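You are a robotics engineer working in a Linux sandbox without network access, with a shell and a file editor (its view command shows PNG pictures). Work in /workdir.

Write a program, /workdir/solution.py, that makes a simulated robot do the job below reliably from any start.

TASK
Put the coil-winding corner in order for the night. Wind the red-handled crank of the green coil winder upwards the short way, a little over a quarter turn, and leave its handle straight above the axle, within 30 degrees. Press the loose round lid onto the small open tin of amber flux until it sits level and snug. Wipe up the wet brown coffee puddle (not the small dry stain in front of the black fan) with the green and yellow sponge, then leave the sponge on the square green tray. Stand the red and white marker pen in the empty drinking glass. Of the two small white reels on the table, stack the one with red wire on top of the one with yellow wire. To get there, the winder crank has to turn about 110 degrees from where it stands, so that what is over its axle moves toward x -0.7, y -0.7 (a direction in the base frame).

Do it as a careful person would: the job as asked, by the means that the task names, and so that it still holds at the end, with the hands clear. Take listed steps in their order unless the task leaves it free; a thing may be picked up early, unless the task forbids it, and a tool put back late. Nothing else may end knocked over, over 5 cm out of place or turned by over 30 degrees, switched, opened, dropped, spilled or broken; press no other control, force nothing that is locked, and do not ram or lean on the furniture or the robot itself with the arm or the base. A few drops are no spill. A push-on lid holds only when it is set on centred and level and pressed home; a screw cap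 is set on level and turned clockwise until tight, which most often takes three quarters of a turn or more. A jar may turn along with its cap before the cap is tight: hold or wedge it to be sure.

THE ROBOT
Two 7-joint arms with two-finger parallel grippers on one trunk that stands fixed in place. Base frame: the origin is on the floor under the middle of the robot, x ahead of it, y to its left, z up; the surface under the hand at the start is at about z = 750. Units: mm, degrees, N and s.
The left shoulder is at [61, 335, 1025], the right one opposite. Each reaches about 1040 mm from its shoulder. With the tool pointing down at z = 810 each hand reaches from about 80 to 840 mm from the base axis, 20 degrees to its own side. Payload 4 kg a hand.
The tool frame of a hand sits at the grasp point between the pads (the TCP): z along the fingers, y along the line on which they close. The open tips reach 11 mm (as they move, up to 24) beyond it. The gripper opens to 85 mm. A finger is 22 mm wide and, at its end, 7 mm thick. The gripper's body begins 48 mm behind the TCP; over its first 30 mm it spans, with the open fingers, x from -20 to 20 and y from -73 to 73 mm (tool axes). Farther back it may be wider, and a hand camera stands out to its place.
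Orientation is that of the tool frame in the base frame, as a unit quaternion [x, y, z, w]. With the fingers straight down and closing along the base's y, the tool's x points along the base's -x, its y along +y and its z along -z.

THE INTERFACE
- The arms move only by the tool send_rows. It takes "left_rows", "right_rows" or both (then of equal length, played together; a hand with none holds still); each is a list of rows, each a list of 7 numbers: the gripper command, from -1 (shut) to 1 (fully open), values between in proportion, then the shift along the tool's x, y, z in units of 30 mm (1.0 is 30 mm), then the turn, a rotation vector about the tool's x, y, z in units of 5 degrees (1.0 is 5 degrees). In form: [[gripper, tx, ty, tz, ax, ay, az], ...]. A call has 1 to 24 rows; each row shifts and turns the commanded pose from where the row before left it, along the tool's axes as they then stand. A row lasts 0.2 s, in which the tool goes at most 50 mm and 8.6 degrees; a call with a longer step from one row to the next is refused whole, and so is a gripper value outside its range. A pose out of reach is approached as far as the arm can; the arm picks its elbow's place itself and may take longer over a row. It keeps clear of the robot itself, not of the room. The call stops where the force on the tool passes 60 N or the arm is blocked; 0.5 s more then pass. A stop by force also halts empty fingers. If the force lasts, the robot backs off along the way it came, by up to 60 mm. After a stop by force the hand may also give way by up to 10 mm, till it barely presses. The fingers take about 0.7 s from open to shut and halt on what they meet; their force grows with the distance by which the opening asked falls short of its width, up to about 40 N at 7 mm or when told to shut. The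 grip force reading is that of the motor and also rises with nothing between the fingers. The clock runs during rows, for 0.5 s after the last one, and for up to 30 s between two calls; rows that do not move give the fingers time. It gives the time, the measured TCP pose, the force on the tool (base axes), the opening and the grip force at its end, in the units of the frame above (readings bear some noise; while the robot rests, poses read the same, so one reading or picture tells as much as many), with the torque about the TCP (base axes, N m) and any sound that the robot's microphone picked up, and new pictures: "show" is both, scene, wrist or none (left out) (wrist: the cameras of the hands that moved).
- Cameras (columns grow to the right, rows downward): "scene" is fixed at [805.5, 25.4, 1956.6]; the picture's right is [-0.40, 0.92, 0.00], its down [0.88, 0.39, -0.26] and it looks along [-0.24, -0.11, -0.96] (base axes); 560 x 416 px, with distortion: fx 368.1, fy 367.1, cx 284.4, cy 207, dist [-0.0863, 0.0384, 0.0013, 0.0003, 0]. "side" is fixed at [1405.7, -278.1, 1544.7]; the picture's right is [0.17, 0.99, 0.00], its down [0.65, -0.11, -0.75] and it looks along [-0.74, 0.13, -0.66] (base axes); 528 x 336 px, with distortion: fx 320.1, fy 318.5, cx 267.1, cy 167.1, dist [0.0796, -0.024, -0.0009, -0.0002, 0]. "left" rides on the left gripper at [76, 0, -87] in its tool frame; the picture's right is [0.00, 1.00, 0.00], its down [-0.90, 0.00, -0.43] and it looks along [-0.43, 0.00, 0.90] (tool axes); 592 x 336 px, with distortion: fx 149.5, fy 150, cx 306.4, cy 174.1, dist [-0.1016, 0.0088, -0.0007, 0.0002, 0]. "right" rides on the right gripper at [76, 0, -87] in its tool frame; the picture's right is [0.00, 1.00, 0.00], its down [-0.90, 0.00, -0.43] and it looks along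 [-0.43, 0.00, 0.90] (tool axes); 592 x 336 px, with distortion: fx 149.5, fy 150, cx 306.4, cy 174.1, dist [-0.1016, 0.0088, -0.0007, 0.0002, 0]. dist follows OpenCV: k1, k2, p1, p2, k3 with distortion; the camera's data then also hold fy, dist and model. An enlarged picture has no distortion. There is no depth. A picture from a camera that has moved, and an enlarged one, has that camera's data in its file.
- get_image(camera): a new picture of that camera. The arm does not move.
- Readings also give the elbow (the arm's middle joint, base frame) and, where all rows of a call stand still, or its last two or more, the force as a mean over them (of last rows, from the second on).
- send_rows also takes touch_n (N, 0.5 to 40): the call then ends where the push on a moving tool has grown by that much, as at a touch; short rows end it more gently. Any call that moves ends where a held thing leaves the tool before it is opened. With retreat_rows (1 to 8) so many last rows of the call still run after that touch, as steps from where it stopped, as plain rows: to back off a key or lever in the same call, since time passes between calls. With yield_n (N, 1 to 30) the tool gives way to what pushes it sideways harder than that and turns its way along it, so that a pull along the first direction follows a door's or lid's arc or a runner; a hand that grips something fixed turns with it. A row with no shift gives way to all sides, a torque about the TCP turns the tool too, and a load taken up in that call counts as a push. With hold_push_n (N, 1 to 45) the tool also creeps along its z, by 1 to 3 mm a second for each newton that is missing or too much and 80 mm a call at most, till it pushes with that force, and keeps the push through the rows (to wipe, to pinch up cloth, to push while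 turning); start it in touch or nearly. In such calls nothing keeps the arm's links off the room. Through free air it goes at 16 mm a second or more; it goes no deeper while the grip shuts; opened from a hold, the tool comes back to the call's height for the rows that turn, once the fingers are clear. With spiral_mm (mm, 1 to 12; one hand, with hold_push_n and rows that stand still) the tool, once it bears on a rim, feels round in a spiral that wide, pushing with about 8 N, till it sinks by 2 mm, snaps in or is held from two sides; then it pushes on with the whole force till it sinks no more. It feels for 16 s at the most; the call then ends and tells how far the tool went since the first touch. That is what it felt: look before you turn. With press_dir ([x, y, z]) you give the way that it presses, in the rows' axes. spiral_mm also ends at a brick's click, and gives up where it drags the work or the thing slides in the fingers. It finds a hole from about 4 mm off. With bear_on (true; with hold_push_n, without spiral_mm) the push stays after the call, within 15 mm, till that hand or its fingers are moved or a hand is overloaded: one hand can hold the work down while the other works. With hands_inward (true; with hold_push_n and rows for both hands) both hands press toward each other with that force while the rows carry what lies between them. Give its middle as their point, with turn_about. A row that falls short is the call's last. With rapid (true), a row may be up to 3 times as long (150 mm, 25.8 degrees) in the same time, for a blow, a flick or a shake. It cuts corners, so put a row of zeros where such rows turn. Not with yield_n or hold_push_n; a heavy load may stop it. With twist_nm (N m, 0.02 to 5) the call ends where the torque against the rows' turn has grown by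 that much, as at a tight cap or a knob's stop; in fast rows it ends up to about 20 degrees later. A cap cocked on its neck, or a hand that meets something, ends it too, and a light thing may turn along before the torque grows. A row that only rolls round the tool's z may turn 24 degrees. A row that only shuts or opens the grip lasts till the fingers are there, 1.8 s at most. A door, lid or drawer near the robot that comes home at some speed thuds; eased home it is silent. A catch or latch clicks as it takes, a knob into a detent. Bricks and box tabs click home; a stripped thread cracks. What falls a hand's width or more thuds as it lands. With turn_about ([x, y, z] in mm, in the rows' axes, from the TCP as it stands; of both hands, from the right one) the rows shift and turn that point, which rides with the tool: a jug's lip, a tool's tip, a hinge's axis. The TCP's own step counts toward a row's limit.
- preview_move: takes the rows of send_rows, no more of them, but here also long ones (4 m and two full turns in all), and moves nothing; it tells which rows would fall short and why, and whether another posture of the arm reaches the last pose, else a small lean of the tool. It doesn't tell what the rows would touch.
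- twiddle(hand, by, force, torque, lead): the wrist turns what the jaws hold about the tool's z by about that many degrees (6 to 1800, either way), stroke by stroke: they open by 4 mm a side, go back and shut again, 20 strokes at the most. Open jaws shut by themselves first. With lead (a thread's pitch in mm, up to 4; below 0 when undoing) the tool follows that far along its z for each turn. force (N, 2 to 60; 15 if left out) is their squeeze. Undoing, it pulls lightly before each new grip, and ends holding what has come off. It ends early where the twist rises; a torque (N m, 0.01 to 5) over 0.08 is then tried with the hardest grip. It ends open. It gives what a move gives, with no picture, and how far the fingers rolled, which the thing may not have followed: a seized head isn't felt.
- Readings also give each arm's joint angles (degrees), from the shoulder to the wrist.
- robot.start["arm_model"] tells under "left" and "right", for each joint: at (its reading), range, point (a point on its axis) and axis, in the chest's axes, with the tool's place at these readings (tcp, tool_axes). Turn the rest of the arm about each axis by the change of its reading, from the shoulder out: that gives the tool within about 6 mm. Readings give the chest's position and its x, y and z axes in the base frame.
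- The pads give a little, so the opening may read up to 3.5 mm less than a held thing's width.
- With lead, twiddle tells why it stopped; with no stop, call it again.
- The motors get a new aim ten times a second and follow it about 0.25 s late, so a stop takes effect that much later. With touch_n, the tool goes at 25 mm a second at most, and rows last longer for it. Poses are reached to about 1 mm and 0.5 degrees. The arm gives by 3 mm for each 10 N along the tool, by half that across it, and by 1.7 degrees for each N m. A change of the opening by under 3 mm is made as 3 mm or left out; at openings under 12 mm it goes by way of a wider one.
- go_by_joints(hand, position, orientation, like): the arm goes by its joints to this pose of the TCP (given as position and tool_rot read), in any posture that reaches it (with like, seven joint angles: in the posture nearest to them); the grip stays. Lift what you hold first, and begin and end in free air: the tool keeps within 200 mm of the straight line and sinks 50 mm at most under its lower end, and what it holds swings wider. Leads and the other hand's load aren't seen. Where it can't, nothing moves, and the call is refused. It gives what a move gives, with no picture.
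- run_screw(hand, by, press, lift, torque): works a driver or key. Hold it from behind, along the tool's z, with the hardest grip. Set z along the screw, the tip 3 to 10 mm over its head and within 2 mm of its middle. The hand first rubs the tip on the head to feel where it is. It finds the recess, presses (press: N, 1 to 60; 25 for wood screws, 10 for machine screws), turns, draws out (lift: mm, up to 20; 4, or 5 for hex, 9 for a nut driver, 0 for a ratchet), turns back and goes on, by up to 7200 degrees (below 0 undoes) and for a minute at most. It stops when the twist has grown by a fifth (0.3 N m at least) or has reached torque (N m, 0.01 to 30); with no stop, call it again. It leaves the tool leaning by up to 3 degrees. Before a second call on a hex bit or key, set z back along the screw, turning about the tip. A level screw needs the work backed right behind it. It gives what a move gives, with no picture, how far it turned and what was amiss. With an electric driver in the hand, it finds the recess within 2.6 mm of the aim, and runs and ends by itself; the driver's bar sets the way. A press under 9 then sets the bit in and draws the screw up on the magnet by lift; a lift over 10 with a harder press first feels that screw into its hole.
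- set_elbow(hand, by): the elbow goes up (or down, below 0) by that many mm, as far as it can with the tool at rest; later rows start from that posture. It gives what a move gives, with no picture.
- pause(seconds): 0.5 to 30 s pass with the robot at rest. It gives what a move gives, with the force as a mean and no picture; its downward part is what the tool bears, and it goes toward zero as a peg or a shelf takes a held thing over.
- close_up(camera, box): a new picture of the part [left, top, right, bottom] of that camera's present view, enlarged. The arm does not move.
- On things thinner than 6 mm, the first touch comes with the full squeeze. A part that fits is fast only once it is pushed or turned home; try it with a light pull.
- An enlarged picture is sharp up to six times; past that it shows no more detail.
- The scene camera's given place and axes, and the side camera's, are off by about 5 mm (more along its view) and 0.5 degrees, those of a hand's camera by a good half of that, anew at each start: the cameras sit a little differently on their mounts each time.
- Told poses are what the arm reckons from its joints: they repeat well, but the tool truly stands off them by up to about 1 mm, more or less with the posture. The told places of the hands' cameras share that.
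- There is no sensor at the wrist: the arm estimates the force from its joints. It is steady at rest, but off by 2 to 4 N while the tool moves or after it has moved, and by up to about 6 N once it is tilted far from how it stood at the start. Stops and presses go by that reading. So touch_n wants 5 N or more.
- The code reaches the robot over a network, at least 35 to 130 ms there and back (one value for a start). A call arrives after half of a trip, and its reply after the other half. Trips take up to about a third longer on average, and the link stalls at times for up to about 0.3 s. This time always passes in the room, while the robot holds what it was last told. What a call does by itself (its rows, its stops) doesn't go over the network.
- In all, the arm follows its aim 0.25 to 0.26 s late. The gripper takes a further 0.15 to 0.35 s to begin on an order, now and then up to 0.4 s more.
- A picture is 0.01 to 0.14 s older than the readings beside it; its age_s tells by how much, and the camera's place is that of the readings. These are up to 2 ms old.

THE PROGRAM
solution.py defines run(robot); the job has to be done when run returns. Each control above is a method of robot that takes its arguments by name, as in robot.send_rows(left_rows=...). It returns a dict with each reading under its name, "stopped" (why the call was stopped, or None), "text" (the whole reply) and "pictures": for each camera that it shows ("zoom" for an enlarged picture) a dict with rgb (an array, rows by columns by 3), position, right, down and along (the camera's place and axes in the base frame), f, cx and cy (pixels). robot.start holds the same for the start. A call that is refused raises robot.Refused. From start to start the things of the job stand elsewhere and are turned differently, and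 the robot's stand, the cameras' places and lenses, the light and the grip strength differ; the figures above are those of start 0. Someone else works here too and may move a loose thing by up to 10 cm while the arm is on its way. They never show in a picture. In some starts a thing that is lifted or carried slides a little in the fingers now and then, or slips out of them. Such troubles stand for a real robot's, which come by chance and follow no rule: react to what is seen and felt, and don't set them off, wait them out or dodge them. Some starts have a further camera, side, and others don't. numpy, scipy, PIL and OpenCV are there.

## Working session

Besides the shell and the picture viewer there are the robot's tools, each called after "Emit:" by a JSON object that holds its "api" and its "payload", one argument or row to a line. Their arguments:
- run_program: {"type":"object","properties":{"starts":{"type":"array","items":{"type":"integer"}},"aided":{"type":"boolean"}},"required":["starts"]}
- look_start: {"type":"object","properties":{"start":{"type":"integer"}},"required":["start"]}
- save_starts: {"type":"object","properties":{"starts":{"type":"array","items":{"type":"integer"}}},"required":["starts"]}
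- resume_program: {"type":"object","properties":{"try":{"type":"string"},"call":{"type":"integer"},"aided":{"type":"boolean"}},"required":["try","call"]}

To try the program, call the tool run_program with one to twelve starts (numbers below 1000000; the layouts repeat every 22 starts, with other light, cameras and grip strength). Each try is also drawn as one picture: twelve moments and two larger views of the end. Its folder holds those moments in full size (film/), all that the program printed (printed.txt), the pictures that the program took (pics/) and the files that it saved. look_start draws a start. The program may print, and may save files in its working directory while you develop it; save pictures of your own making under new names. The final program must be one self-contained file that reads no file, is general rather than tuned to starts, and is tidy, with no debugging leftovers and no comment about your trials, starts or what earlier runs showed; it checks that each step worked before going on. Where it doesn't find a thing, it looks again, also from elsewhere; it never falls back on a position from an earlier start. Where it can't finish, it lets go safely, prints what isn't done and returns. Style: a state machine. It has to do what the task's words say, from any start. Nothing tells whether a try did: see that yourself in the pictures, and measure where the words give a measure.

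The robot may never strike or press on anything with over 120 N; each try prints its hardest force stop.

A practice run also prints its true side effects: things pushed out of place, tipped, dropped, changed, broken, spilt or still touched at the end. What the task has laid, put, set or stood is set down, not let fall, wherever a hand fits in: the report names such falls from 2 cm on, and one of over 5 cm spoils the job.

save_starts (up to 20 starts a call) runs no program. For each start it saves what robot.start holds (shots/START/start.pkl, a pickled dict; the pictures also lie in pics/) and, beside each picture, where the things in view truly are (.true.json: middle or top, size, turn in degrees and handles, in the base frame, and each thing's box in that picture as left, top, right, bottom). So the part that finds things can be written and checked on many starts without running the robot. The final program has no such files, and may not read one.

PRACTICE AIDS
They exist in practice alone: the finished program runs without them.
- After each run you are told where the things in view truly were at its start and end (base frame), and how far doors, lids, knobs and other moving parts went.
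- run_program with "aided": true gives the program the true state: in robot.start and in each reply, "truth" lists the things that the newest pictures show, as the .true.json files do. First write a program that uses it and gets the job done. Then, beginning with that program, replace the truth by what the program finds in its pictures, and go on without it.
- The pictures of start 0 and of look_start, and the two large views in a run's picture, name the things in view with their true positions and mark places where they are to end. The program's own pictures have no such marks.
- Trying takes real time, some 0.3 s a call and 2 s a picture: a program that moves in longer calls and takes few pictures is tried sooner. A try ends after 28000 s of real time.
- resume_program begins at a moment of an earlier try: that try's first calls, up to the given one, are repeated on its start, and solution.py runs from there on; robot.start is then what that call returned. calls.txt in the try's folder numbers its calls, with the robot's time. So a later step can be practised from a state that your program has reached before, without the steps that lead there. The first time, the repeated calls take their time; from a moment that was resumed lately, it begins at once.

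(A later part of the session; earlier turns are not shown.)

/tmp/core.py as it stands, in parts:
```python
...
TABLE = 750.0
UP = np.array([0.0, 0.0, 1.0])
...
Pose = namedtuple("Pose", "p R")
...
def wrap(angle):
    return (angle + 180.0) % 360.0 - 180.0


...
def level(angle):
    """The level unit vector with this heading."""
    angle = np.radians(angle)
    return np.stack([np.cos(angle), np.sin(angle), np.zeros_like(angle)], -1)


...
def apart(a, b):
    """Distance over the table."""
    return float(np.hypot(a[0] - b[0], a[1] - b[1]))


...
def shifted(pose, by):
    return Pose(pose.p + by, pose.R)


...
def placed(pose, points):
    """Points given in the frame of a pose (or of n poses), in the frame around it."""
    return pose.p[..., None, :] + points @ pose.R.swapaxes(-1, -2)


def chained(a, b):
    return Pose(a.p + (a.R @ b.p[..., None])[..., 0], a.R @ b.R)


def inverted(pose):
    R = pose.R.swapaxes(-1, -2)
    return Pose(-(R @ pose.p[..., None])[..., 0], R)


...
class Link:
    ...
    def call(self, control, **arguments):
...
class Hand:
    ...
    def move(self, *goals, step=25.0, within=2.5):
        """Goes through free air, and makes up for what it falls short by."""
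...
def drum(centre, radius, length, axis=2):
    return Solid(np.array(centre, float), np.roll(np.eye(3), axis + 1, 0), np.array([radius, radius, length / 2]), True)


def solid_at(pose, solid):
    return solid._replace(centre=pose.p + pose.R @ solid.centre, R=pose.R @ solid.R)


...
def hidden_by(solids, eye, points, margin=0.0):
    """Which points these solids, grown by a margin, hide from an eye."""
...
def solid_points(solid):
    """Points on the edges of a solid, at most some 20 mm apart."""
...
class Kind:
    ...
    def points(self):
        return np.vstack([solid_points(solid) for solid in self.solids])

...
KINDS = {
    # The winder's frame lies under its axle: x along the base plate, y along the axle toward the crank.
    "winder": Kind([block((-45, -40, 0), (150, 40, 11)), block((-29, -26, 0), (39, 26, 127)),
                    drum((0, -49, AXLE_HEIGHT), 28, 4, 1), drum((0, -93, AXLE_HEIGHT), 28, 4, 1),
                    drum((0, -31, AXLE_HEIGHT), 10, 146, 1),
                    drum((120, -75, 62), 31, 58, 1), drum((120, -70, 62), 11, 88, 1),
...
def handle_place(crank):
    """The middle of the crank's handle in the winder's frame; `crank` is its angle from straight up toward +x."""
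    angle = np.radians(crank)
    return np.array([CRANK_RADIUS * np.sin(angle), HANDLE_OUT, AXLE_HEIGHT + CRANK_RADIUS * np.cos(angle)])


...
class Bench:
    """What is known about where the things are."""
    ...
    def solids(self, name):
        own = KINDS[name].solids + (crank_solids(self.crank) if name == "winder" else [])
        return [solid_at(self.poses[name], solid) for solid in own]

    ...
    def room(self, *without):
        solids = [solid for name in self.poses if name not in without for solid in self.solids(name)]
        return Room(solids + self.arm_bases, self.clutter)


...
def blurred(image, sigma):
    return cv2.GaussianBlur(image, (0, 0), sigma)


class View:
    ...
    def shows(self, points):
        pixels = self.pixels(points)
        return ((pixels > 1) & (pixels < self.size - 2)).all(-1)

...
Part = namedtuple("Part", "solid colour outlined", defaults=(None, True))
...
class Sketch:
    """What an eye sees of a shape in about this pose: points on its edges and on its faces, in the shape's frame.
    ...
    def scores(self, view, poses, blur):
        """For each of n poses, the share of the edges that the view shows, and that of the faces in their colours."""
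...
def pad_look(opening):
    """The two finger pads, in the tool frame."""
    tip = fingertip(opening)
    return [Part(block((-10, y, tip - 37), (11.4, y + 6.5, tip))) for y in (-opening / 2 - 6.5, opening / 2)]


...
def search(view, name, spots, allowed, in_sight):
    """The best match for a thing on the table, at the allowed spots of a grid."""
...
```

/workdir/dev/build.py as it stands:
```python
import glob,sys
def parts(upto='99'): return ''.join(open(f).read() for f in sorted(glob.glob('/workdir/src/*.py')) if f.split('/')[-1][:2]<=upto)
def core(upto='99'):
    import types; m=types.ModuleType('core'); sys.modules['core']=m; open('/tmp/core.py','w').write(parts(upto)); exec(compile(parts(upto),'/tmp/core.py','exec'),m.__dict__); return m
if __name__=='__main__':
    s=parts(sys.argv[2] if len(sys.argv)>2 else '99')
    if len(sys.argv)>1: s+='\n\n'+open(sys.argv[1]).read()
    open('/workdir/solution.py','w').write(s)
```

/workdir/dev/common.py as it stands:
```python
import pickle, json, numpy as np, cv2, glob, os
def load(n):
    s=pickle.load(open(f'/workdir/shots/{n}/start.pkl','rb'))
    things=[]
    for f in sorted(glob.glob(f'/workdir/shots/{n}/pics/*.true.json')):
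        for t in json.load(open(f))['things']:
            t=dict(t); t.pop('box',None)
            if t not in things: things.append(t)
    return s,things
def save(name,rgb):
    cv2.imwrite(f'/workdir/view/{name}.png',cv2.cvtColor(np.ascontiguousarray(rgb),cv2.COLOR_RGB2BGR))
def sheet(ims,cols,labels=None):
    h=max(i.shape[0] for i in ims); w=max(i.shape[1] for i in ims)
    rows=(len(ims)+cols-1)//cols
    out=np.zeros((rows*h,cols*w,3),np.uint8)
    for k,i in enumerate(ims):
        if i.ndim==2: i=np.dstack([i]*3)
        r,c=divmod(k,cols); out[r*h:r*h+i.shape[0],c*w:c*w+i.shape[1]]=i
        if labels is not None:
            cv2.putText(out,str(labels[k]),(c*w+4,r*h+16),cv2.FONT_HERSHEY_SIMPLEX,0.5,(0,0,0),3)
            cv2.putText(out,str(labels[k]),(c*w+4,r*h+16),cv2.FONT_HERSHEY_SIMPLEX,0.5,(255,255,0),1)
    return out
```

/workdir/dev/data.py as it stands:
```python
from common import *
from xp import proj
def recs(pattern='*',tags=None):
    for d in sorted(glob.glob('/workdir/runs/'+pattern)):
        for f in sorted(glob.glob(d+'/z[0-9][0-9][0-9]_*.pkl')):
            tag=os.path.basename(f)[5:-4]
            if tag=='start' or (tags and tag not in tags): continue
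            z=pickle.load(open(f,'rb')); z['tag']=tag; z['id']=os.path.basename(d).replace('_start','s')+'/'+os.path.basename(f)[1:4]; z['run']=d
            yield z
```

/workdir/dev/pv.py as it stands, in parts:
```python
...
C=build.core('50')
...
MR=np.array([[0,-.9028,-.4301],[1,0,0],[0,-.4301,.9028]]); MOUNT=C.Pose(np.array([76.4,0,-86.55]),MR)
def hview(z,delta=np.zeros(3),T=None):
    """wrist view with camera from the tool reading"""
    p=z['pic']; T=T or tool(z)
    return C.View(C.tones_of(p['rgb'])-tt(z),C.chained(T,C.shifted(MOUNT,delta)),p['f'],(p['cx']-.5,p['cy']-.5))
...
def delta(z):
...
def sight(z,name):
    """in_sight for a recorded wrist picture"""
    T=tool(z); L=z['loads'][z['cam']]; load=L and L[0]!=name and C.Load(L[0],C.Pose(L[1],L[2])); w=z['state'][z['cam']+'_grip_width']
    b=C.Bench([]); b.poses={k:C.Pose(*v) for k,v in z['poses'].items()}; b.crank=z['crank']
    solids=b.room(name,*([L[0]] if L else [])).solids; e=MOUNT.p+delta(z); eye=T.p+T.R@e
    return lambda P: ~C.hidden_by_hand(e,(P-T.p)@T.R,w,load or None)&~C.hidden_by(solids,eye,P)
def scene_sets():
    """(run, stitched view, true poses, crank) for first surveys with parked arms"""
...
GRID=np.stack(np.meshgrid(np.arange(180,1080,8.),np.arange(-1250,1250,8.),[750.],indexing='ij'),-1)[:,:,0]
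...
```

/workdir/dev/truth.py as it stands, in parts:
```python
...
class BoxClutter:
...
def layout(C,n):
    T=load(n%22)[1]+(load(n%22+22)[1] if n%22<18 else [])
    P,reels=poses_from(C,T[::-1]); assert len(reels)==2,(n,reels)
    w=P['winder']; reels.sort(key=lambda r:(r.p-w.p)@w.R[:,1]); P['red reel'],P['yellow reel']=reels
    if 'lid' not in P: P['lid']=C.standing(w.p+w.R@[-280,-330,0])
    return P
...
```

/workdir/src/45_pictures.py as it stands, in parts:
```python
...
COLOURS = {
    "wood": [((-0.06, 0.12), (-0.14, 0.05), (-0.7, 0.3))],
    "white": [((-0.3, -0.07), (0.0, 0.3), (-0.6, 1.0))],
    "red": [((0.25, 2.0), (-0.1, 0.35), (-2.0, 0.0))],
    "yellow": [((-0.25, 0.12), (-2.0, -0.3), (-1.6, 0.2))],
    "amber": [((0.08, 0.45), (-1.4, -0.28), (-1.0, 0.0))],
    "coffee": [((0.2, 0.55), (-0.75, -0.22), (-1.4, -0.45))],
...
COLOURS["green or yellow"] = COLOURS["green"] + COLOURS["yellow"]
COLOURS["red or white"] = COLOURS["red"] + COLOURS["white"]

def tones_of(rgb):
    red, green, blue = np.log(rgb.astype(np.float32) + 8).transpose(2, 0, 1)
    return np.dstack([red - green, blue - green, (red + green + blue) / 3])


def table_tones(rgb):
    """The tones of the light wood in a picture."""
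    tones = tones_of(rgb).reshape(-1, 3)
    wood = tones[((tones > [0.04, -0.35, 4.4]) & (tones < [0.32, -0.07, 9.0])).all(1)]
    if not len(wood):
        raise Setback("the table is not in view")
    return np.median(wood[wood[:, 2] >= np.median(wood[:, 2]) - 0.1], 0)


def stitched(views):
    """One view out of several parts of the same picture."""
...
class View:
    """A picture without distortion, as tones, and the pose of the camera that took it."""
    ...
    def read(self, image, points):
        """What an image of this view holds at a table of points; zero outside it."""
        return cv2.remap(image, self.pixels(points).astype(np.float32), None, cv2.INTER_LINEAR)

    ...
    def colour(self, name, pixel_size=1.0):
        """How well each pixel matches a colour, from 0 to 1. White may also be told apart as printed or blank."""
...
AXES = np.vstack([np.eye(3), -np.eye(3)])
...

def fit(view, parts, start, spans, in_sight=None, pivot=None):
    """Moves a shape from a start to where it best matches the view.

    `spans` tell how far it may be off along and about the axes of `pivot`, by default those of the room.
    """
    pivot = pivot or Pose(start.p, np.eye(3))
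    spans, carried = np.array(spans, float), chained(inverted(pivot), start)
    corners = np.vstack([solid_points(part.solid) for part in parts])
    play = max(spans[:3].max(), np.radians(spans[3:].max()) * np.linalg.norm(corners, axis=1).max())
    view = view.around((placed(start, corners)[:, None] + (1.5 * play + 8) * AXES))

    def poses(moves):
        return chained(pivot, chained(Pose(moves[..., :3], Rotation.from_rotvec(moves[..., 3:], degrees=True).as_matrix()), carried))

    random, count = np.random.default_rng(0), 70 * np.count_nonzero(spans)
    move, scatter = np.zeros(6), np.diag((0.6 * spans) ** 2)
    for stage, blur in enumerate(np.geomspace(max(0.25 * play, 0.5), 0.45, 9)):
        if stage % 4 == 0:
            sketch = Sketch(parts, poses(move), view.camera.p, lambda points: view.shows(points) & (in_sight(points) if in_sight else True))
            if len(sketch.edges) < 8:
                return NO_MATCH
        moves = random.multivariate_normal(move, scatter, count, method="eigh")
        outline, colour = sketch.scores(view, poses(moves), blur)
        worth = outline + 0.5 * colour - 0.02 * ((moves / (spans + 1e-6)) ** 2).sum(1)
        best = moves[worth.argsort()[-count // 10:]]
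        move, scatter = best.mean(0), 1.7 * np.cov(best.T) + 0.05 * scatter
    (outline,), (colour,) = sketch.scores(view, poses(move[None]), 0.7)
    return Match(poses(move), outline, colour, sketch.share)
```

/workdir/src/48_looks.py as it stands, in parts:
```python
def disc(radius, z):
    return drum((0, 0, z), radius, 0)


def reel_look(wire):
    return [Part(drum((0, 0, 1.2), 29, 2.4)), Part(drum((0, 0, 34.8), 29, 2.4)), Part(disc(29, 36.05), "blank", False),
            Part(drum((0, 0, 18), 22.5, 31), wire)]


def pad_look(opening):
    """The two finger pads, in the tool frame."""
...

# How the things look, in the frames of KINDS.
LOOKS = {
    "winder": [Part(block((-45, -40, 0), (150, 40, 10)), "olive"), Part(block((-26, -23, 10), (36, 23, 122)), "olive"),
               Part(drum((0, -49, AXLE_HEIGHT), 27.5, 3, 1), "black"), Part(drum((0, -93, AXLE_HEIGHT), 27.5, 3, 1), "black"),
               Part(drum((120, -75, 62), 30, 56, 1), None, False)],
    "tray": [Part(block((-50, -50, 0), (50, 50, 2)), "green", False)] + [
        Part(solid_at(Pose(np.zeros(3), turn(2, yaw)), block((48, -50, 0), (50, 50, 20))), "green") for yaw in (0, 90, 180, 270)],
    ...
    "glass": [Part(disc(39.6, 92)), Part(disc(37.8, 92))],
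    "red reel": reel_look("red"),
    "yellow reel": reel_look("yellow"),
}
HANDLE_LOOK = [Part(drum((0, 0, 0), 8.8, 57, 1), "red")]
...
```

View /workdir/start0/pics/000_scene.png

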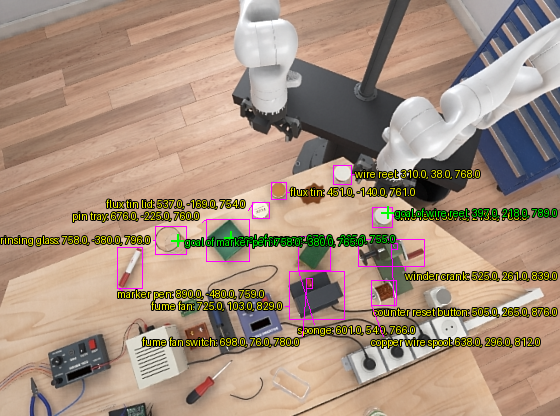

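```bash
cd /workdir/dev; ls ../runs; ls ../runs/011_start47 | head -60; cat collect.py; cat kin.py
```

```text
003_start0
004_start20
005_start6
006_start6
007_start9
008_start0
009_start1
009_start12
009_start16
009_start2
009_start5
009_start8
010_start14
010_start15
010_start17
010_start18
010_start21
010_start30
010_start34
010_start38
011_start47
011_start48
011_start50
011_start51
011_start53
011_start54
011_start55
011_start57
011_start63
011_start64
012_start27
012_start51
calls.txt
film
film.png
pics
printed.txt
solution.py
z001_start.pkl
z002_pads.pkl
z003_wideA.pkl
z004_pads.pkl
z005_wideA.pkl
z006_tileA.pkl
z007_tileA.pkl
z008_tileA.pkl
z009_tileA.pkl
z010_tileA.pkl
z011_tileA.pkl
z012_tileA.pkl
z013_pads.pkl
z014_wideB.pkl
z015_pads.pkl
z016_wideB.pkl
z017_tileB.pkl
z018_tileB.pkl
z019_tileB.pkl
z020_tileB.pkl
z021_tileB.pkl
z022_tileB.pkl
z023_tileB.pkl
import pickle
class Eyes:
    def __init__(s,*a): pass
def run(robot):
    job=Job(robot); link=job.link; k=[0]
    class NoClutter:
        def distance(s,P): return P[...,2]-930
    job.bench.clutter=NoClutter()
    def dump(tag,cam,pic,truth):
        k[0]+=1
        state={a:v for a,v in link.readings.items() if a not in ('pictures','truth','text','arm_model')}
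        pickle.dump(dict(pic=pic,truth=truth,cam=cam,state=state),open(f'z{k[0]:03d}_{tag}.pkl','wb'))
    def zoom(tag,cam,box):
        r=link.call('close_up',camera=cam,box=[int(x) for x in box]); dump(tag,cam,r['pictures']['zoom'],r.get('truth'))
    dump('start','all',robot.start['pictures'],robot.start.get('truth'))
    for rnd in ('A','B'):
        for c in ('left','right'):
            zoom('pads',c,[226,170,386,260]); zoom('wide'+rnd,c,[100,0,512,234])
        p=robot.start['pictures']['scene']; hh,w=p['rgb'].shape[:2]
        G=np.array([(x,y,750) for x in range(200,1000,40) for y in range(-1100,1100,40) if min(np.hypot(x-60,y-335),np.hypot(x-60,y+335))<900])
        d=G-p['position']; u=p['cx']+p['f']*(d@p['right'])/(d@p['along']); v=p['cy']+p['f']*(d@p['down'])/(d@p['along'])
        for a in np.linspace(0,0.64,3):
            for b in np.linspace(0,0.64,3):
                if ((u>(a+.02)*w)&(u<(a+.34)*w)&(v>(b+.02)*hh)&(v<(b+.34)*hh)).sum()>3:
                    zoom('tile'+rnd,'scene',[a*w,b*hh,int(a*w)+int(.36*w),int(b*hh)+int(.36*hh)])
        if rnd=='A':
            for h in job.hands: job.park(h)
"""kinematic stand-in for the robot, to test plans and routes offline"""
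from truth import *
import sys, time, io
C=build.core('99'); LOG=[]
C.log=lambda *a:None
class Refused(Exception): pass
class Kin:
    Refused=Refused
    def __init__(s,n):
        s.start=load(n)[0]; s.t=0; s.st={k:v for k,v in s.start.items() if k not in('pictures','arm_model')}
        s.K={h:C.Linkage(s.start['arm_model'][h],s.start['chest position']) for h in('left','right')}
        for k in s.K.values(): k.SWIVELS=np.arange(-90.,91,3)
        s.swings=0; s.mingap={}
    def pose(s,h): return C.Pose(np.array(s.st[h+'_position']),C.Rotation.from_quat(s.st[h+'_tool_rot']).as_matrix())
    def ik(s,h,P,q):
        (Q,),(st,)=s.K[h].postures(*C.stacked([P])); k=s.K[h]
        ok=((Q>k.low)&(Q<k.high)).all(1)
        d=np.abs(Q-q)[:,3:].max(1); c=np.where(ok,np.linalg.norm((Q-q)[:,3:],axis=1)+3*np.minimum(st,12),np.inf); i=c.argmin()
        return Q[i] if ok[i] and d[i]<45 else None
    def sim(s,h,rows):
        P=s.pose(h); q=np.array(s.st[h+'_joint angles']); out=[]
        for r in rows:
            N=C.Pose(P.p+P.R@np.array(r[1:4])*30,P.R@C.Rotation.from_rotvec(np.array(r[4:])*5,degrees=True).as_matrix())
            for M in C.between(P,N,25,4) or [N]:
                q2=s.ik(h,M,q)
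                if q2 is None: return out,False
                q=q2
            P=N; out.append((P,q))
        return out,True
    def put(s,h,P,q):
        s.st[h+'_position']=P.p.tolist(); s.st[h+'_tool_rot']=C.Rotation.from_matrix(P.R).as_quat().tolist(); s.st[h+'_joint angles']=q.tolist()
    def reply(s): s.st['t']=s.t; return dict(s.st,text='',stopped=None)
    def preview_move(s,**k):
        (key,rows),=k.items(); return dict(text='ok' if s.sim(key[:-5],rows)[1] else 'fall short')
    def send_rows(s,touch_n=None,**k):
        (key,rows),=k.items(); h=key[:-5]
        for r in rows: assert np.linalg.norm(r[1:4])*30<=50 and np.linalg.norm(r[4:])*5<=8.6,r
        out,ok=s.sim(h,rows); s.t+=0.2*len(rows)+0.5
        if not ok: LOG.append('short')
        if out: s.put(h,*out[-1])
        L=s.job.hand.load
        if L and out: s.mingap[L.name[:3]]=max(s.mingap.get(L.name[:3],0),*[round(C.chained(P,L.pose).p[2]-750) for P,_ in out])
        w=(rows[-1][0]+1)*42.5; hand=s.job.hand; W=0
        if w in(44,0,12) or abs(w-44)<.01 or abs(w-12)<.01:
            W=18 if w<13 else 46 if (hand.load and hand.load.name=='sponge') or ('sponge' in s.job.bench.poses and C.apart(s.pose(h).p,s.job.bench.poses['sponge'].p)<30) else 58
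        s.st[h+'_grip_width']=max(w,W); s.st[h+'_finger_force']=20 if W else 0
        return s.reply()
    def go_by_joints(s,hand,position,orientation,like):
        s.swings+=1; LOG.append('SWING'+('+load' if s.job.hand.load else '')); s.t+=6
        s.put(hand,C.Pose(np.array(position),C.Rotation.from_quat(orientation).as_matrix()),np.array(like)); return s.reply()
class Eyes:
    def __init__(s,link,hands,bench):
        s.bench=bench; P=layout(C,N); bench.crank=P.pop('crank'); bench.poses=P; w=P['winder']; bench.clutter=BoxClutter(C,w)
        c=w.p+w.R@[-260,-156,0]; bench.wet=np.array([c+r*C.level(a) for r in(12,25,38) for a in range(0,360,30)]); s.wiped=0
    def survey(s): pass
    def relocate(s,name,hand): return 0
    def look_in_hand(s,hand): pass
    def wet_places(s,hand): s.wiped+=1; return s.bench.wet if s.wiped==1 else s.bench.wet[:0]
C.Eyes=Eyes
_take=C.plan_transfer
def pt(hands,S,H,*a):
    v=_take(hands,S,H,*a)
    if v:
        R=v.goal.R; LOG.append(f"{S.name[:3]}:{v.hand.side[0]} p{-np.degrees(np.arcsin(R[2,0])):.0f} r{np.degrees(np.arcsin(R[2,1])):.0f} c{v.cost:.0f} g{S.hand_room.hand_gap(v.goal,S.opening):.0f}"+(' F' if v.posture[5]<0 else ''))
    return v
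C.plan_transfer=pt
C.print=lambda *a:LOG.append('<'+' '.join(map(str,a))+'>') if not LOG or LOG.count('<'+' '.join(map(str,a))+'>')<1 else None
if __name__=='__main__':
  for N in (map(int,sys.argv[1:]) if len(sys.argv)>1 else range(22)):
    LOG.clear(); r=Kin(N); t=time.time(); r.job=C.Job(r); r.job.run()
    print(N,f't{r.t:.0f} cpu{time.time()-t:.0f}',' | '.join(LOG),list(r.mingap.values()),flush=True)
```

```bash
cd /workdir/dev; cat > t10.py <<'E'
from pv import *
ms=[]
for n in range(0,40):
    s=load(n)[0]
    for h in('left','right'):
        p=s['pictures'][h]; T=C.Pose(np.array(s[h+'_position']),Rot.from_quat(s[h+'_tool_rot']).as_matrix())
        M=C.chained(C.inverted(T),C.Pose(np.array(p['position']),np.array([p['right'],p['down'],p['along']]).T))
        ms.append([*M.p,*Rot.from_matrix(MR.T@M.R).as_rotvec(degrees=True),p['f'],p['cx'],p['cy'],*p['rgb'].shape[:2],s[h+'_grip_width']])
ms=np.array(ms); print(ms.mean(0).round(2),ms.std(0).round(2),ms.min(0).round(2),ms.max(0).round(2),sep='\n')
ms=np.array([[*p['position'],p['f'],*p['rgb'].shape[:2]] for p in (load(n)[0]['pictures']['scene'] for n in range(40))]); print(ms.min(0),ms.max(0))
for z in list(recs('011_start47'))[:6]:
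    p=z['pic']; print(z['tag'],p['rgb'].shape,p['f'],p['cx'],p['cy'],p['along'],[k for k in p])
print([round(TR.layout(C,n)['crank']) for n in range(22)])
E
python3 t10.py; grep -h "^set\|^lid\|^rub" ../runs/0{09,10,12}*/log.txt | sort | awk '{print $1,$2,$3,$4}' | tr '\n' ';' | cut -c1-2500
```

```text
[ 7.628e+01  4.000e-02 -8.661e+01 -2.000e-02 -0.000e+00 -0.000e+00
  1.495e+02  3.064e+02  1.741e+02  3.360e+02  5.920e+02  8.517e+01]
[0.35 0.36 0.32 0.06 0.06 0.06 0.   0.   0.   0.   0.   0.08]
[ 7.560e+01 -8.000e-01 -8.705e+01 -1.700e-01 -1.300e-01 -1.700e-01
  1.495e+02  3.064e+02  1.741e+02  3.360e+02  5.920e+02  8.500e+01]
[ 7.710e+01  9.000e-01 -8.470e+01  1.100e-01  1.400e-01  1.600e-01
  1.495e+02  3.064e+02  1.741e+02  3.360e+02  5.920e+02  8.530e+01]
[ -10.9 -794.7 1836.6  263.1  416.   560. ] [ 951.8  151.1 2316.1  506.9  416.   560. ]
pads (335, 592, 3) 515.5 297.7 15.6 [ 4.316e-01 -5.000e-04 -9.021e-01] ['position', 'right', 'down', 'along', 'f', 'cx', 'cy', 'age_s', 'rgb']
wideA (335, 592, 3) 153.0 296.9 250.0 [ 4.315e-01 -5.000e-04 -9.021e-01] ['position', 'right', 'down', 'along', 'f', 'cx', 'cy', 'age_s', 'rgb']
pads (335, 592, 3) 515.5 297.7 15.6 [ 4.309e-01 -3.000e-04 -9.025e-01] ['position', 'right', 'down', 'along', 'f', 'cx', 'cy', 'age_s', 'rgb']
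wideA (335, 592, 3) 153.0 296.9 250.0 [ 4.310e-01 -3.000e-04 -9.024e-01] ['position', 'right', 'down', 'along', 'f', 'cx', 'cy', 'age_s', 'rgb']
tileA (414, 560, 3) 845.6 778.5 206.5 [-0.1471  0.0931 -0.9847] ['position', 'right', 'down', 'along', 'f', 'cx', 'cy', 'age_s', 'rgb']
tileA (414, 560, 3) 846.7 779.2 -155.5 [-0.1471  0.0931 -0.9847] ['position', 'right', 'down', 'along', 'f', 'cx', 'cy', 'age_s', 'rgb']
[110, 110, 110, 110, 110, 110, 110, 110, 110, 110, 110, 110, 110, 110, 110, 110, 110, 110, 110, 110, 110, 110]
lid -4.4 False [-2.;lid -4.7 True [-3.4;lid -5.0 False [-2.6;lid -5.1 True [-4.5;lid -5.2 True [-0.8;lid -5.3 True [-2.1;lid -5.3 True [-2.9;lid -5.5 True [-0.6;lid -5.5 True [-3.8;lid -5.6 True [-3.5;lid -5.8 True [-1.7;lid -5.8 True [-4.6;lid -5.9 True [-0.2;lid -6.2 True [-2.;lid -6.4 True [-3.4;lid -8.2 False [-0.3;rub False -5.3 [-1.1;rub False -5.4 [-1.9;rub False -5.5 [-0.4;rub False -5.6 [0.6;rub True -0.9 [-2.7;rub True -1.5 [;rub True -1.5 [;rub True -1.5 [-0.1;rub True -1.8 [-1.6;rub True -1.9 [0.1;rub True -2.4 [1.9;rub True -2.5 [2.;rub True -2.6 [;rub True -2.7 [-0.2;rub True -2.7 [-0.5;rub True -2.8 [;rub True -2.8 [;rub True -2.8 [-0.2;rub True -2.8 [-0.8;rub True -3.0 [-0.7;rub True -3.2 [-0.5;rub True -3.2 [2.4;rub True -3.3 [;rub True -3.3 [;rub True -3.4 [-1.8;rub True -3.6 [-0.4;rub True -3.7 [0.5;rub True -4.0 [;rub True -4.0 [-0.7;rub True -4.3 [-0.1;rub True -4.7 [-1.1;set pen -0.7 [;set pen -0.7 [-5.4;set pen -0.9 [-0.4;set pen -1.2 [;set pen 0.0 [-0.4;set pen 0.1 [;set pen 0.1 [;set pen 0.1 [-1.2;set pen 0.1 [-1.3;set pen 0.2 [;set pen 0.3 [;set pen 0.3 [;set pen 0.3 [-2.;set pen 0.4 [-2.3;set pen 0.8 [-0.8;set pen 1.0 [-1.8;set red reel -0.1;set red reel -0.1;set red reel -0.1;set red reel -0.2;set red reel -0.3;set red reel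 0.2;set red reel 0.3;set red reel 0.6;set red reel 1.5;set red reel 1.6;set red reel 1.8;set red reel 14.4;set sponge -1.9 [-0.7;set sponge -2.0 [;set sponge -2.1 [;set sponge -2.1 [;set sponge -2.1 [-1.3;set sponge -2.2 [1.2;set sponge -2.3 [-1.2;set sponge -2.4 [;set sponge -2.4 [0.5;set sponge -2.5 [;set sponge -2.5 [-0.8;set sponge -2.5 [-1.6;set sponge -2.6 [;set sponge -2.6 [0.4;set sponge -2.7 [-0.5;set sponge -2.7 [-2.1;
```

```bash
cd /workdir/dev; python3 - <<'E'
from common import *
print({(c,str(load(n)[0]['pictures'][c].get('model'))) for n in range(40) for c in ('scene','left')})
E
cat > ../src/50_eyes.py <<'E'


# ---------------------------------------------------------------- cameras

def table_grid(step, low=(160, -1250), high=(1080, 1250)):
    x, y = np.meshgrid(np.arange(low[0], high[0], step), np.arange(low[1], high[1], step), indexing="ij")
    return np.dstack([x, y, np.full(x.shape, TABLE)])


class Camera:
    """A camera of the robot. `mount` is its pose in the room or, if it rides on a hand, in the tool frame."""

    def __init__(self, link, name, hand=None):
        picture = link.robot.start["pictures"][name]
        self.link, self.name, self.hand = link, name, hand
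        self.size = np.array(picture["rgb"].shape[1::-1])
        self.lens = np.array([[picture["f"], 0, picture["cx"]], [0, picture.get("fy", picture["f"]), picture["cy"]], [0, 0, 1]])
        self.distortion = np.array(picture.get("dist", np.zeros(5)), float)
        self.table = table_tones(picture["rgb"])
        told = Pose(np.array(picture["position"]), np.column_stack([picture[axis] for axis in ("right", "down", "along")]))
        self.mount = chained(inverted(hand.pose), told) if hand else told

    @property
    def pose(self):
        return chained(self.hand.pose, self.mount) if self.hand else self.mount

    def places_in_picture(self, points):
        """Where those of the points show that are in the camera's field, as shares of the picture's width and height."""
        local = (points.reshape(-1, 3) - self.pose.p) @ self.pose.R
        local = local[np.hypot(local[:, 0], local[:, 1]) < 2.2 * local[:, 2]]
        if not len(local):
            return np.zeros((0, 2))
        places = cv2.projectPoints(local, np.zeros(3), np.zeros(3), self.lens, self.distortion)[0][:, 0] / self.size
        return places[((places > 0) & (places < 1)).all(1)]

    def enlarged(self, corner, side):
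        box = np.concatenate([corner * self.size, (corner + side) * self.size]).round().astype(int)
        picture = self.link.call("close_up", camera=self.name, box=box.tolist())["pictures"]["zoom"]
        return View(tones_of(picture["rgb"]) - self.table, self.pose, picture["f"], (picture["cx"] - 0.5, picture["cy"] - 0.5))

    def view(self, points, tile=1.0):
        """A view of these points, put together from enlargements of at most the share `tile` of the picture, or None."""
        places = self.places_in_picture(points)
        if not len(places):
            return None
        middle, extent = (places.min(0) + places.max(0)) / 2, np.ptp(places, axis=0)
        side = np.clip(extent.max(), 1 / 6, tile)
        rest = np.maximum(extent - side, 0)
        offsets = [np.linspace(-length / 2, length / 2, int(np.ceil(length / side / 0.92)) + 1) for length in rest]
        corners = [np.clip(middle + offset - side / 2, 0, 1 - side) for offset in np.array(list(product(*offsets)))]
        return stitched([self.enlarged(corner, side) for corner in corners
                         if (np.abs(places - corner - side / 2) <= side / 2 + 0.01).all(1).any()])

    def close_up(self, points, margin):
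        return self.view(points[:, None] + margin * AXES)

    def calibrate(self):
        """Corrects the mount of a hand's camera by where it shows the open fingers."""
        pose, pads = self.hand.pose, pad_look(self.hand.width)
        view = self.close_up(placed(pose, outline_points(pads)), 9.0)
        match = fit(view, pads, pose, (5, 5, 5, 0, 0, 0), pivot=pose)
        if match.outline > 0.4:
            self.mount = shifted(self.mount, (pose.p - match.pose.p) @ pose.R)

    def align(self, seen, true):
        """Corrects the mount of a fixed camera, given where it has shown some points and where they truly are."""
        def slopes(mount, points):
            local = (points - mount.p) @ mount.R
            return local[:, :2] / local[:, 2:]

        def moved(move):
            return chained(self.mount, Pose(move[:3], Rotation.from_rotvec(move[3:], degrees=True).as_matrix()))

        def misfits(move):
            off = (slopes(moved(move), true) - slopes(self.mount, seen)) * np.linalg.norm(true - self.mount.p, axis=1, keepdims=True)
            return np.concatenate([off.ravel() / 2.0, move / [6, 6, 12, 0.6, 0.6, 0.6]])

        self.mount = moved(optimize.least_squares(misfits, np.zeros(6), loss="soft_l1").x)


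class Clutter:
    """How high other things may stand on each spot of the table: up to where a picture has shown bare wood behind them."""

    CELL, TALLEST = 5.0, 190.0

    def __init__(self):
        self.spots = table_grid(self.CELL)
        self.heights = np.full(self.spots.shape[:2], self.TALLEST)
        self.field = None

    def carve(self, view):
        bare = cv2.morphologyEx(view.colour("wood"), cv2.MORPH_CLOSE, np.ones((3, 3), np.uint8))
        for height in np.arange(0.0, self.TALLEST, self.CELL):
            self.heights[(view.read(bare, self.spots + height * UP) > 0.6) & (self.heights > height)] = height

    def settle(self, accounted_for):
        """Works out the distances from the clutter, leaving out these spots."""
        levels = np.arange(0.0, self.TALLEST + 60, self.CELL)
        free = levels >= np.where(accounted_for, 0.0, self.heights)[..., None]
        self.field = ((ndimage.distance_transform_edt(free) - 0.5) * self.CELL).astype(np.float32)

    def distance(self, points):
        if self.field is None:
            return points[..., 2] - TABLE - self.TALLEST
        cells = (points - self.spots[0, 0]) / self.CELL
        nearest = np.clip(cells, 0, np.array(self.field.shape) - 1)
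        inside = ndimage.map_coordinates(self.field, nearest.reshape(-1, 3).T, order=1).reshape(points.shape[:-1])
        return inside + np.maximum(cells - nearest, 0)[..., 2] * self.CELL
E
python3 - <<'E'
import re
p='/workdir/src/45_pictures.py'; s=open(p).read()
s=s.replace('''def fit(view, parts''','''def outline_points(parts):
    return np.vstack([solid_points(part.solid) for part in parts])


def fit(view, parts''').replace("    corners = np.vstack([solid_points(part.solid) for part in parts])\n","    corners = outline_points(parts)\n")
s=s.replace('''    wood = tones[((tones > [0.04, -0.35, 4.4]) & (tones < [0.32, -0.07, 9.0])).all(1)]''','''    wood = tones[((tones > [0.04, -0.35, 4.4]) & (tones < [0.32, -0.07, 9.0])).all(1) & (rgb.max(-1).ravel() < 254)]''')
s=s.replace('"amber": [((0.08, 0.45), (-1.4, -0.28), (-1.0, 0.0))]','"amber": [((0.08, 0.45), (-1.4, -0.28), (-0.75, 0.0))]')
s=s.replace('COLOURS["red or white"]','COLOURS["red or yellow"] = COLOURS["red"] + COLOURS["yellow"]\nCOLOURS["red or white"]')
open(p,'w').write(s)
E
cat > t11.py <<'E'
from pv import *
import sys
def aligned(v,L):
    seen,true=[],[]
    for name in('tray','tin','lid','pen','glass','sponge'):
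        d=np.linalg.norm(GRID-L[name].p,axis=-1); m=C.search(v,name,GRID,d<45,lambda P:np.ones(len(P),bool))
        h=C.KINDS[name].height*C.UP; seen.append(m.pose.p+h); true.append(L[name].p+h)
    cam=C.Camera.__new__(C.Camera); cam.mount=v.camera; cam.align(np.array(seen),np.array(true)); v.camera=cam.mount
def build_clutter(run,v,L,crank):
    aligned(v,L); cl=C.Clutter(); cl.carve(v)
    for z in recs(run,['wideA','wideB']): cl.carve(view(z))
    b=C.Bench([]); b.poses=L; b.crank=crank
    acc=C.hidden_by(b.room().solids,v.camera.p,cl.spots,7.0); w=L['winder']; acc|=np.linalg.norm(cl.spots-w.p-w.R@[-260,-156,0],axis=-1)<48
    return cl,acc
if __name__=='__main__':
    ims=[];labs=[]
    for run,v,L,crank in scene_sets():
        if not run.startswith('011') or run[9:] not in sys.argv[1:]: continue
        t=time.time(); cl,acc=build_clutter(run,v,L,crank); t1=time.time(); cl.settle(acc); print(run,t1-t,time.time()-t1)
        H=np.where(acc,0,cl.heights); im=cv2.applyColorMap((H/190*255).astype(np.uint8),cv2.COLORMAP_TURBO)[...,::-1].copy(); im[H==0]=255; im[acc]=(200,255,200)
        o=(np.exp(v.read(v.tones,cl.spots)[...,2:])*150).clip(0,255).astype(np.uint8).repeat(3,2)
        ims+=[o[:,40:-40],im[:,40:-40]]; labs+=[run,'']
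    save('z',sheet(ims,2,labs))
E
python3 t11.py 47 48 50 51 53
```

```text
{('scene', 'radial'), ('left', 'radial')}
011_start47 4.738934516906738 1.2441415786743164
011_start48 5.184875965118408 1.2457013130187988
011_start50 5.190364599227905 0.7535312175750732
011_start51 6.072314500808716 1.0718717575073242
011_start53 4.816420555114746 0.7897992134094238
```

View /workdir/view/z.png

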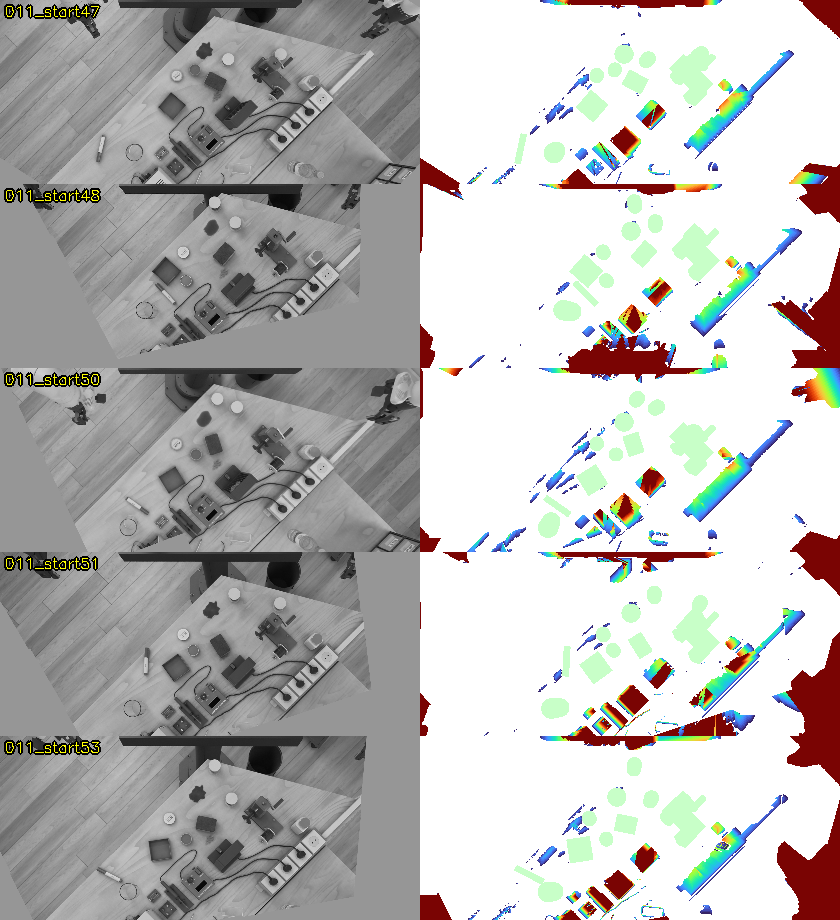

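```bash
cd /workdir/dev; cat > t12.py <<'E'
from t11 import *
T=[];out=[]
for run,v,L,crank in scene_sets():
    if not run.startswith('011'): continue
    cl,acc=build_clutter(run,v,L,crank); cl.settle(acc); w=L['winder']; B=TR.BoxClutter(C,w)
    under=[round(float(np.percentile(cl.distance(C.solid_points(s)),95))) for s in B.solids[:5]]
    loc=(cl.spots-w.p)@w.R; zone=(loc[...,0]<-110)&(loc[...,0]>-400)&(loc[...,1]<100)&(loc[...,1]>-900)&(cl.spots[...,0]>260)&v.shows(cl.spots)
    ph=zone&(cl.heights>0)&~acc; t=v.read(C.blurred(v.tones,.8),cl.spots)[ph]; T.append(t)
    print(run,under,'phantom cells',ph.sum(),'max h',cl.heights[ph].max() if ph.any() else 0,np.percentile(t,[10,50,90],axis=0).round(2).T.tolist() if ph.any() else '')
E
python3 t12.py
```

```text
011_start47 [14, 6, 19, 43, 12] phantom cells 447 max h 55.0 [[-0.09, -0.08, -0.06], [0.02, 0.03, 0.04], [0.2, 0.22, 0.23]]
011_start48 [14, 9, 24, 51, 12] phantom cells 106 max h 35.0 [[-0.08, -0.06, -0.06], [0.03, 0.04, 0.05], [-0.47, 0.18, 0.19]]
011_start50 [9, 7, 13, 39, 12] phantom cells 670 max h 65.0 [[-0.13, -0.11, -0.08], [0.02, 0.03, 0.04], [0.19, 0.21, 0.23]]
011_start51 [13, 11, 18, 47, 10] phantom cells 248 max h 35.0 [[-0.07, -0.06, -0.06], [0.03, 0.04, 0.05], [0.16, 0.18, 0.2]]
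011_start53 [16, 7, 24, 45, 12] phantom cells 479 max h 60.0 [[-0.08, -0.07, -0.06], [0.02, 0.04, 0.05], [0.19, 0.21, 0.24]]
011_start54 [18, 6, 27, 50, 15] phantom cells 15 max h 20.0 [[-0.06, 0.17, 0.25], [-0.45, -0.34, 0.04], [-0.64, -0.48, 0.17]]
011_start55 [11, 8, 13, 42, 10] phantom cells 31 max h 45.0 [[-0.08, -0.07, 0.25], [-0.44, 0.04, 0.05], [-0.7, 0.19, 0.22]]
011_start57 [12, 8, 17, 46, 26] phantom cells 17 max h 25.0 [[0.19, 0.37, 0.38], [-0.54, -0.52, -0.29], [-0.88, -0.85, -0.52]]
011_start63 [10, 5, 23, 45, 12] phantom cells 105 max h 45.0 [[-0.2, -0.2, 0.17], [-0.32, 0.04, 0.05], [-0.44, 0.22, 0.23]]
011_start64 [9, 8, 17, 42, 24] phantom cells 95 max h 100.0 [[-0.12, -0.11, 0.34], [-0.5, 0.07, 0.08], [-0.65, 0.26, 0.27]]
```

```bash
cd /workdir/dev; sed -i 's/"wood": \[((-0.06, 0.12), (-0.14, 0.05), (-0.7, 0.3))\],/"wood": [((-0.06, 0.12), (-0.14, 0.05), (-0.7, 0.3)), ((-0.25, 0.12), (-0.14, 0.1), (0.08, 0.45))],/' ../src/45_pictures.py
cat > t13.py <<'E'
from t11 import *
ims=[]
for run,v,L,crank in scene_sets():
    if not run.startswith('011') or run[9:] not in sys.argv[1:]: continue
    cl,acc=build_clutter(run,v,L,crank); w=L['winder']; H=np.where(acc,0,cl.heights).astype(np.float32)
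    u,vv=np.meshgrid(np.arange(-380,330,1.7),np.arange(-780,170,1.7),indexing='ij'); P=C.placed(w,np.dstack([u,vv,0*u]).reshape(-1,3)).reshape(*u.shape,3)
    t=v.read(v.tones,P)+[.16,-.2,5.25]; g=t[...,2]-(t[...,0]+t[...,1])/3; o=(np.exp(np.dstack([g+t[...,0],g,g+t[...,1]]))-8).clip(0,255).astype(np.uint8)
    c=((P-cl.spots[0,0])/5).astype(np.float32); h=cv2.remap(H,c[...,1].copy(),c[...,0].copy(),cv2.INTER_LINEAR)
    for lv,col in((3,(0,0,255)),(40,(0,255,0)),(120,(255,0,0))): cv2.drawContours(o,cv2.findContours((h>lv).astype(np.uint8),cv2.RETR_LIST,cv2.CHAIN_APPROX_NONE)[0],-1,col,1)
    ims.append(o)
save('z',sheet(ims,2))
E
python3 t13.py 50 64
```

```text
(no output)
```

View /workdir/view/z.png

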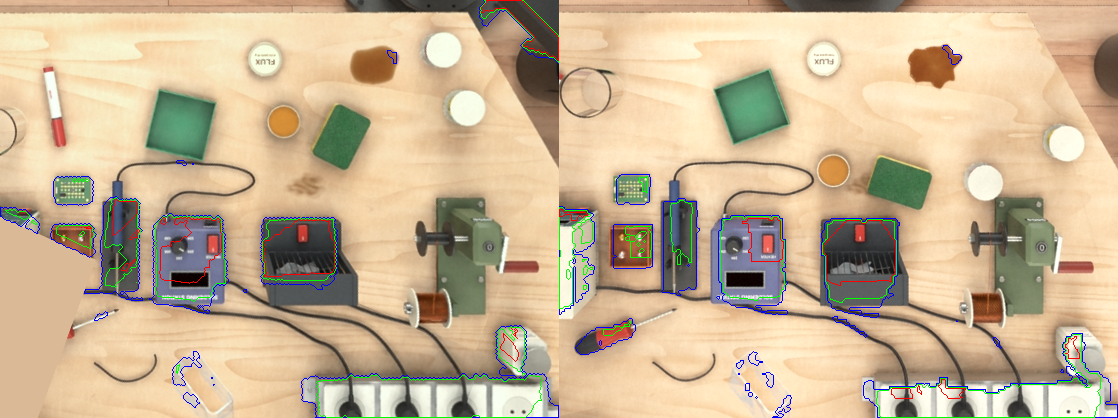

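```bash
cd /workdir
git init -q . 2>/dev/null; printf 'runs/\nshots/\nview/\nstart*/\n__pycache__/\n*.pkl\n' > .gitignore; git add -A >/dev/null 2>&1; git -c user.name=a -c user.email=a@b commit -qm "before eyes" ; mv src/50_eyes.py src/50_cameras.py
python3 - <<'E'
p='/workdir/src/50_cameras.py'; s=open(p).read()
s=s.replace("((ndimage.distance_transform_edt(free) - 0.5) * self.CELL)","((ndimage.distance_transform_edt(free) - 1) * self.CELL)")
open(p,'w').write(s)

p='/workdir/src/48_looks.py'; s=open(p).read()
s=s.replace('''def reel_look(wire):
    return [Part(drum((0, 0, 1.2), 29, 2.4)), Part(drum((0, 0, 34.8), 29, 2.4)), Part(disc(29, 36.05), "blank", False),
            Part(drum((0, 0, 18), 22.5, 31), wire)]


''','')
s=s.replace('''# How the things look, in the frames of KINDS.
''','''REEL_LOOK = [Part(drum((0, 0, 1.2), 29, 2.4)), Part(drum((0, 0, 34.8), 29, 2.4)), Part(drum((0, 0, 18), 22.5, 31), "red or yellow"),
             Part(disc(29, 36.05), "blank", False), Part(disc(29, -0.05), "blank", False)]
WIRE = (22.7 * level(np.arange(0.0, 360.0, 8.0)) + np.arange(5.0, 32.0, 2.0)[:, None, None] * UP).reshape(-1, 3)
# How the things look, in the frames of KINDS. Those that others may be mistaken for come first.
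''')
s=s.replace('''reel_look("red"),''','REEL_LOOK,').replace('''reel_look("yellow"),''','REEL_LOOK,')
s+='''

def redness(view, pose, in_sight):
    """The share of a reel's wire that shows red, less the share that shows yellow."""
    points = placed(pose, WIRE)
    seen = in_sight(points) & ~hidden_by([solid_at(pose, part.solid) for part in REEL_LOOK], view.camera.p, points)
    return np.mean(seen * (view.read(view.colour("red"), points[None]) - view.read(view.colour("yellow"), points[None])))


def find_crank(view, winder, expected, in_sight):
    """The angle at which the view shows the crank's handle, or None."""
    angles = np.arange(-180.0, 180.0, 1.5)
    poses = chained(winder, Pose(np.array([handle_place(angle) for angle in angles]), np.eye(3)))
    sketch = Sketch(HANDLE_LOOK, chained(winder, Pose(handle_place(expected), np.eye(3))), view.camera.p)
    outline, colour = sketch.scores(view, poses, 1.2)
    worth = (outline + colour) / 2
    best = (worth - np.abs(wrap(angles - expected)) / 600).argmax()
    return angles[best] if worth[best] > 0.45 else None
'''
open(p,'w').write(s)
E
cat > dev/t14.py <<'E'
from pv import *
# crank scan
for z in recs('*',['winder','winder_wide']):
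    T=[t for t in z['truth'] if t['name']=='winder crank']
    if not T: continue
    true=180-T[0]['now']; v=hview(z,delta(z)); w=C.Pose(*z['poses']['winder'])
    m=C.fit(v,C.LOOKS['winder'],C.shifted(w,np.array([3,-3,0])),(8,8,0,0,0,3),sight(z,'winder'))
    out=[]
    for ex in (110,0,50):
        angles=np.arange(-180,180,1.5); W=m.pose or w
        poses=C.chained(W,C.Pose(np.array([C.handle_place(a) for a in angles]),np.eye(3)))
        sk=C.Sketch(C.HANDLE_LOOK,C.chained(W,C.Pose(C.handle_place(ex),np.eye(3))),v.camera.p); o,c=sk.scores(v,poses,1.2); wo=(o+c)/2; b=wo.argmax(); far=np.abs(C.wrap(angles-true))>20
        out.append('%4.0f %.2f/%.2f'%(C.wrap(angles[b]-true),wo[b],wo[far].max()))
    if z['tag']=='winder': print(z['id'],'%4.0f'%true,'w%.2f s%.2f e%.1f'%(m.worth,m.share,C.apart(W.p,w.p)),*out,sep=' | ')
E
cd dev; python3 t14.py | awk 'NR%2==1' | head -40
```

```text
008s0/008 |  110 | w0.59 s0.56 e1.4 |   -4 0.61/0.37 |    4 0.58/0.40 |   -4 0.62/0.36
008s0/012 |    8 | w0.55 s0.81 e2.3 |    2 0.79/0.32 |    1 0.82/0.31 |    2 0.79/0.31
009s1/010 |  110 | w0.58 s0.66 e0.9 |    1 0.83/0.38 |    2 0.78/0.34 |    1 0.83/0.37
009s12/008 |  110 | w0.51 s0.68 e2.9 |    2 0.83/0.48 |    6 0.73/0.51 |    2 0.82/0.51
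009s12/012 |   -1 | w0.49 s0.94 e4.2 |   -0 0.77/0.29 |   -2 0.82/0.30 |   -0 0.77/0.27
009s16/015 |  110 | w0.51 s0.75 e3.9 |    1 0.63/0.54 |    2 0.60/0.50 |    1 0.63/0.54
009s16/029 |  110 | w0.55 s0.73 e2.7 |  -10 0.72/0.63 |   -6 0.66/0.57 |  -10 0.72/0.63
009s16/043 |  110 | w0.54 s0.73 e2.7 |  -10 0.70/0.63 |   -6 0.65/0.57 |  -10 0.70/0.63
009s2/010 |  110 | w0.58 s0.65 e1.0 |   -0 0.85/0.41 |    1 0.80/0.36 |   -0 0.85/0.41
009s5/008 |  110 | w0.63 s0.33 e1.0 |   -0 0.74/0.41 |    2 0.77/0.39 |   -0 0.74/0.41
009s5/012 |    3 | w0.53 s0.95 e2.0 |    3 0.78/0.28 |    1 0.82/0.30 |    3 0.78/0.27
009s8/010 |  110 | w0.60 s0.65 e2.7 |   -2 0.85/0.38 |   -0 0.80/0.29 |   -2 0.85/0.38
010s14/012 |  110 | w0.58 s0.57 e1.0 |   -5 0.55/0.38 |   -2 0.52/0.35 |   -4 0.56/0.37
010s14/016 |    0 | w0.52 s0.81 e3.0 |    4 0.82/0.32 |    4 0.83/0.32 |    4 0.82/0.32
010s15/014 |  110 | w0.54 s0.65 e0.7 |   -0 0.85/0.40 |    1 0.81/0.31 |   -0 0.85/0.40
010s17/013 |  110 | w0.73 s0.43 e1.4 |   -2 0.65/0.40 |   -0 0.70/0.31 |   -2 0.65/0.40
010s17/017 |    1 | w0.56 s0.87 e3.2 |    2 0.82/0.30 |    2 0.83/0.31 |    2 0.82/0.30
010s18/015 |  110 | w0.58 s0.65 e0.9 |   -2 0.85/0.43 |   -0 0.82/0.33 |   -2 0.85/0.42
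010s21/012 |  110 | w0.58 s0.56 e0.9 |   -4 0.61/0.32 |   -0 0.57/0.29 |   -4 0.63/0.32
010s21/016 |   -0 | w0.53 s0.86 e3.6 |    3 0.80/0.32 |    3 0.83/0.31 |    3 0.80/0.31
010s30/014 |  110 | w0.57 s0.65 e1.1 |   -0 0.84/0.41 |    1 0.80/0.34 |   -0 0.84/0.41
010s34/013 |  110 | w0.80 s0.43 e0.1 |   -2 0.75/0.32 |   -0 0.82/0.36 |   -2 0.75/0.31
010s34/017 |   -3 | w0.50 s0.94 e1.8 |   -0 0.81/0.25 |   -0 0.82/0.27 |   -0 0.81/0.25
010s38/016 |  110 | w0.55 s0.63 e3.5 |   -6 0.79/0.27 |   -5 0.77/0.20 |   -6 0.80/0.27
012s27/012 |  110 | w0.64 s0.33 e2.2 |  -11 0.66/0.48 |   -6 0.65/0.45 |  -11 0.66/0.49
012s27/016 |   -4 | w0.61 s0.77 e1.8 |    0 0.83/0.31 |    0 0.81/0.31 |    0 0.83/0.31
012s51/016 |  110 | w0.58 s0.65 e2.7 |   -0 0.84/0.37 |    1 0.77/0.30 |   -2 0.82/0.36bash: git: command not found
```

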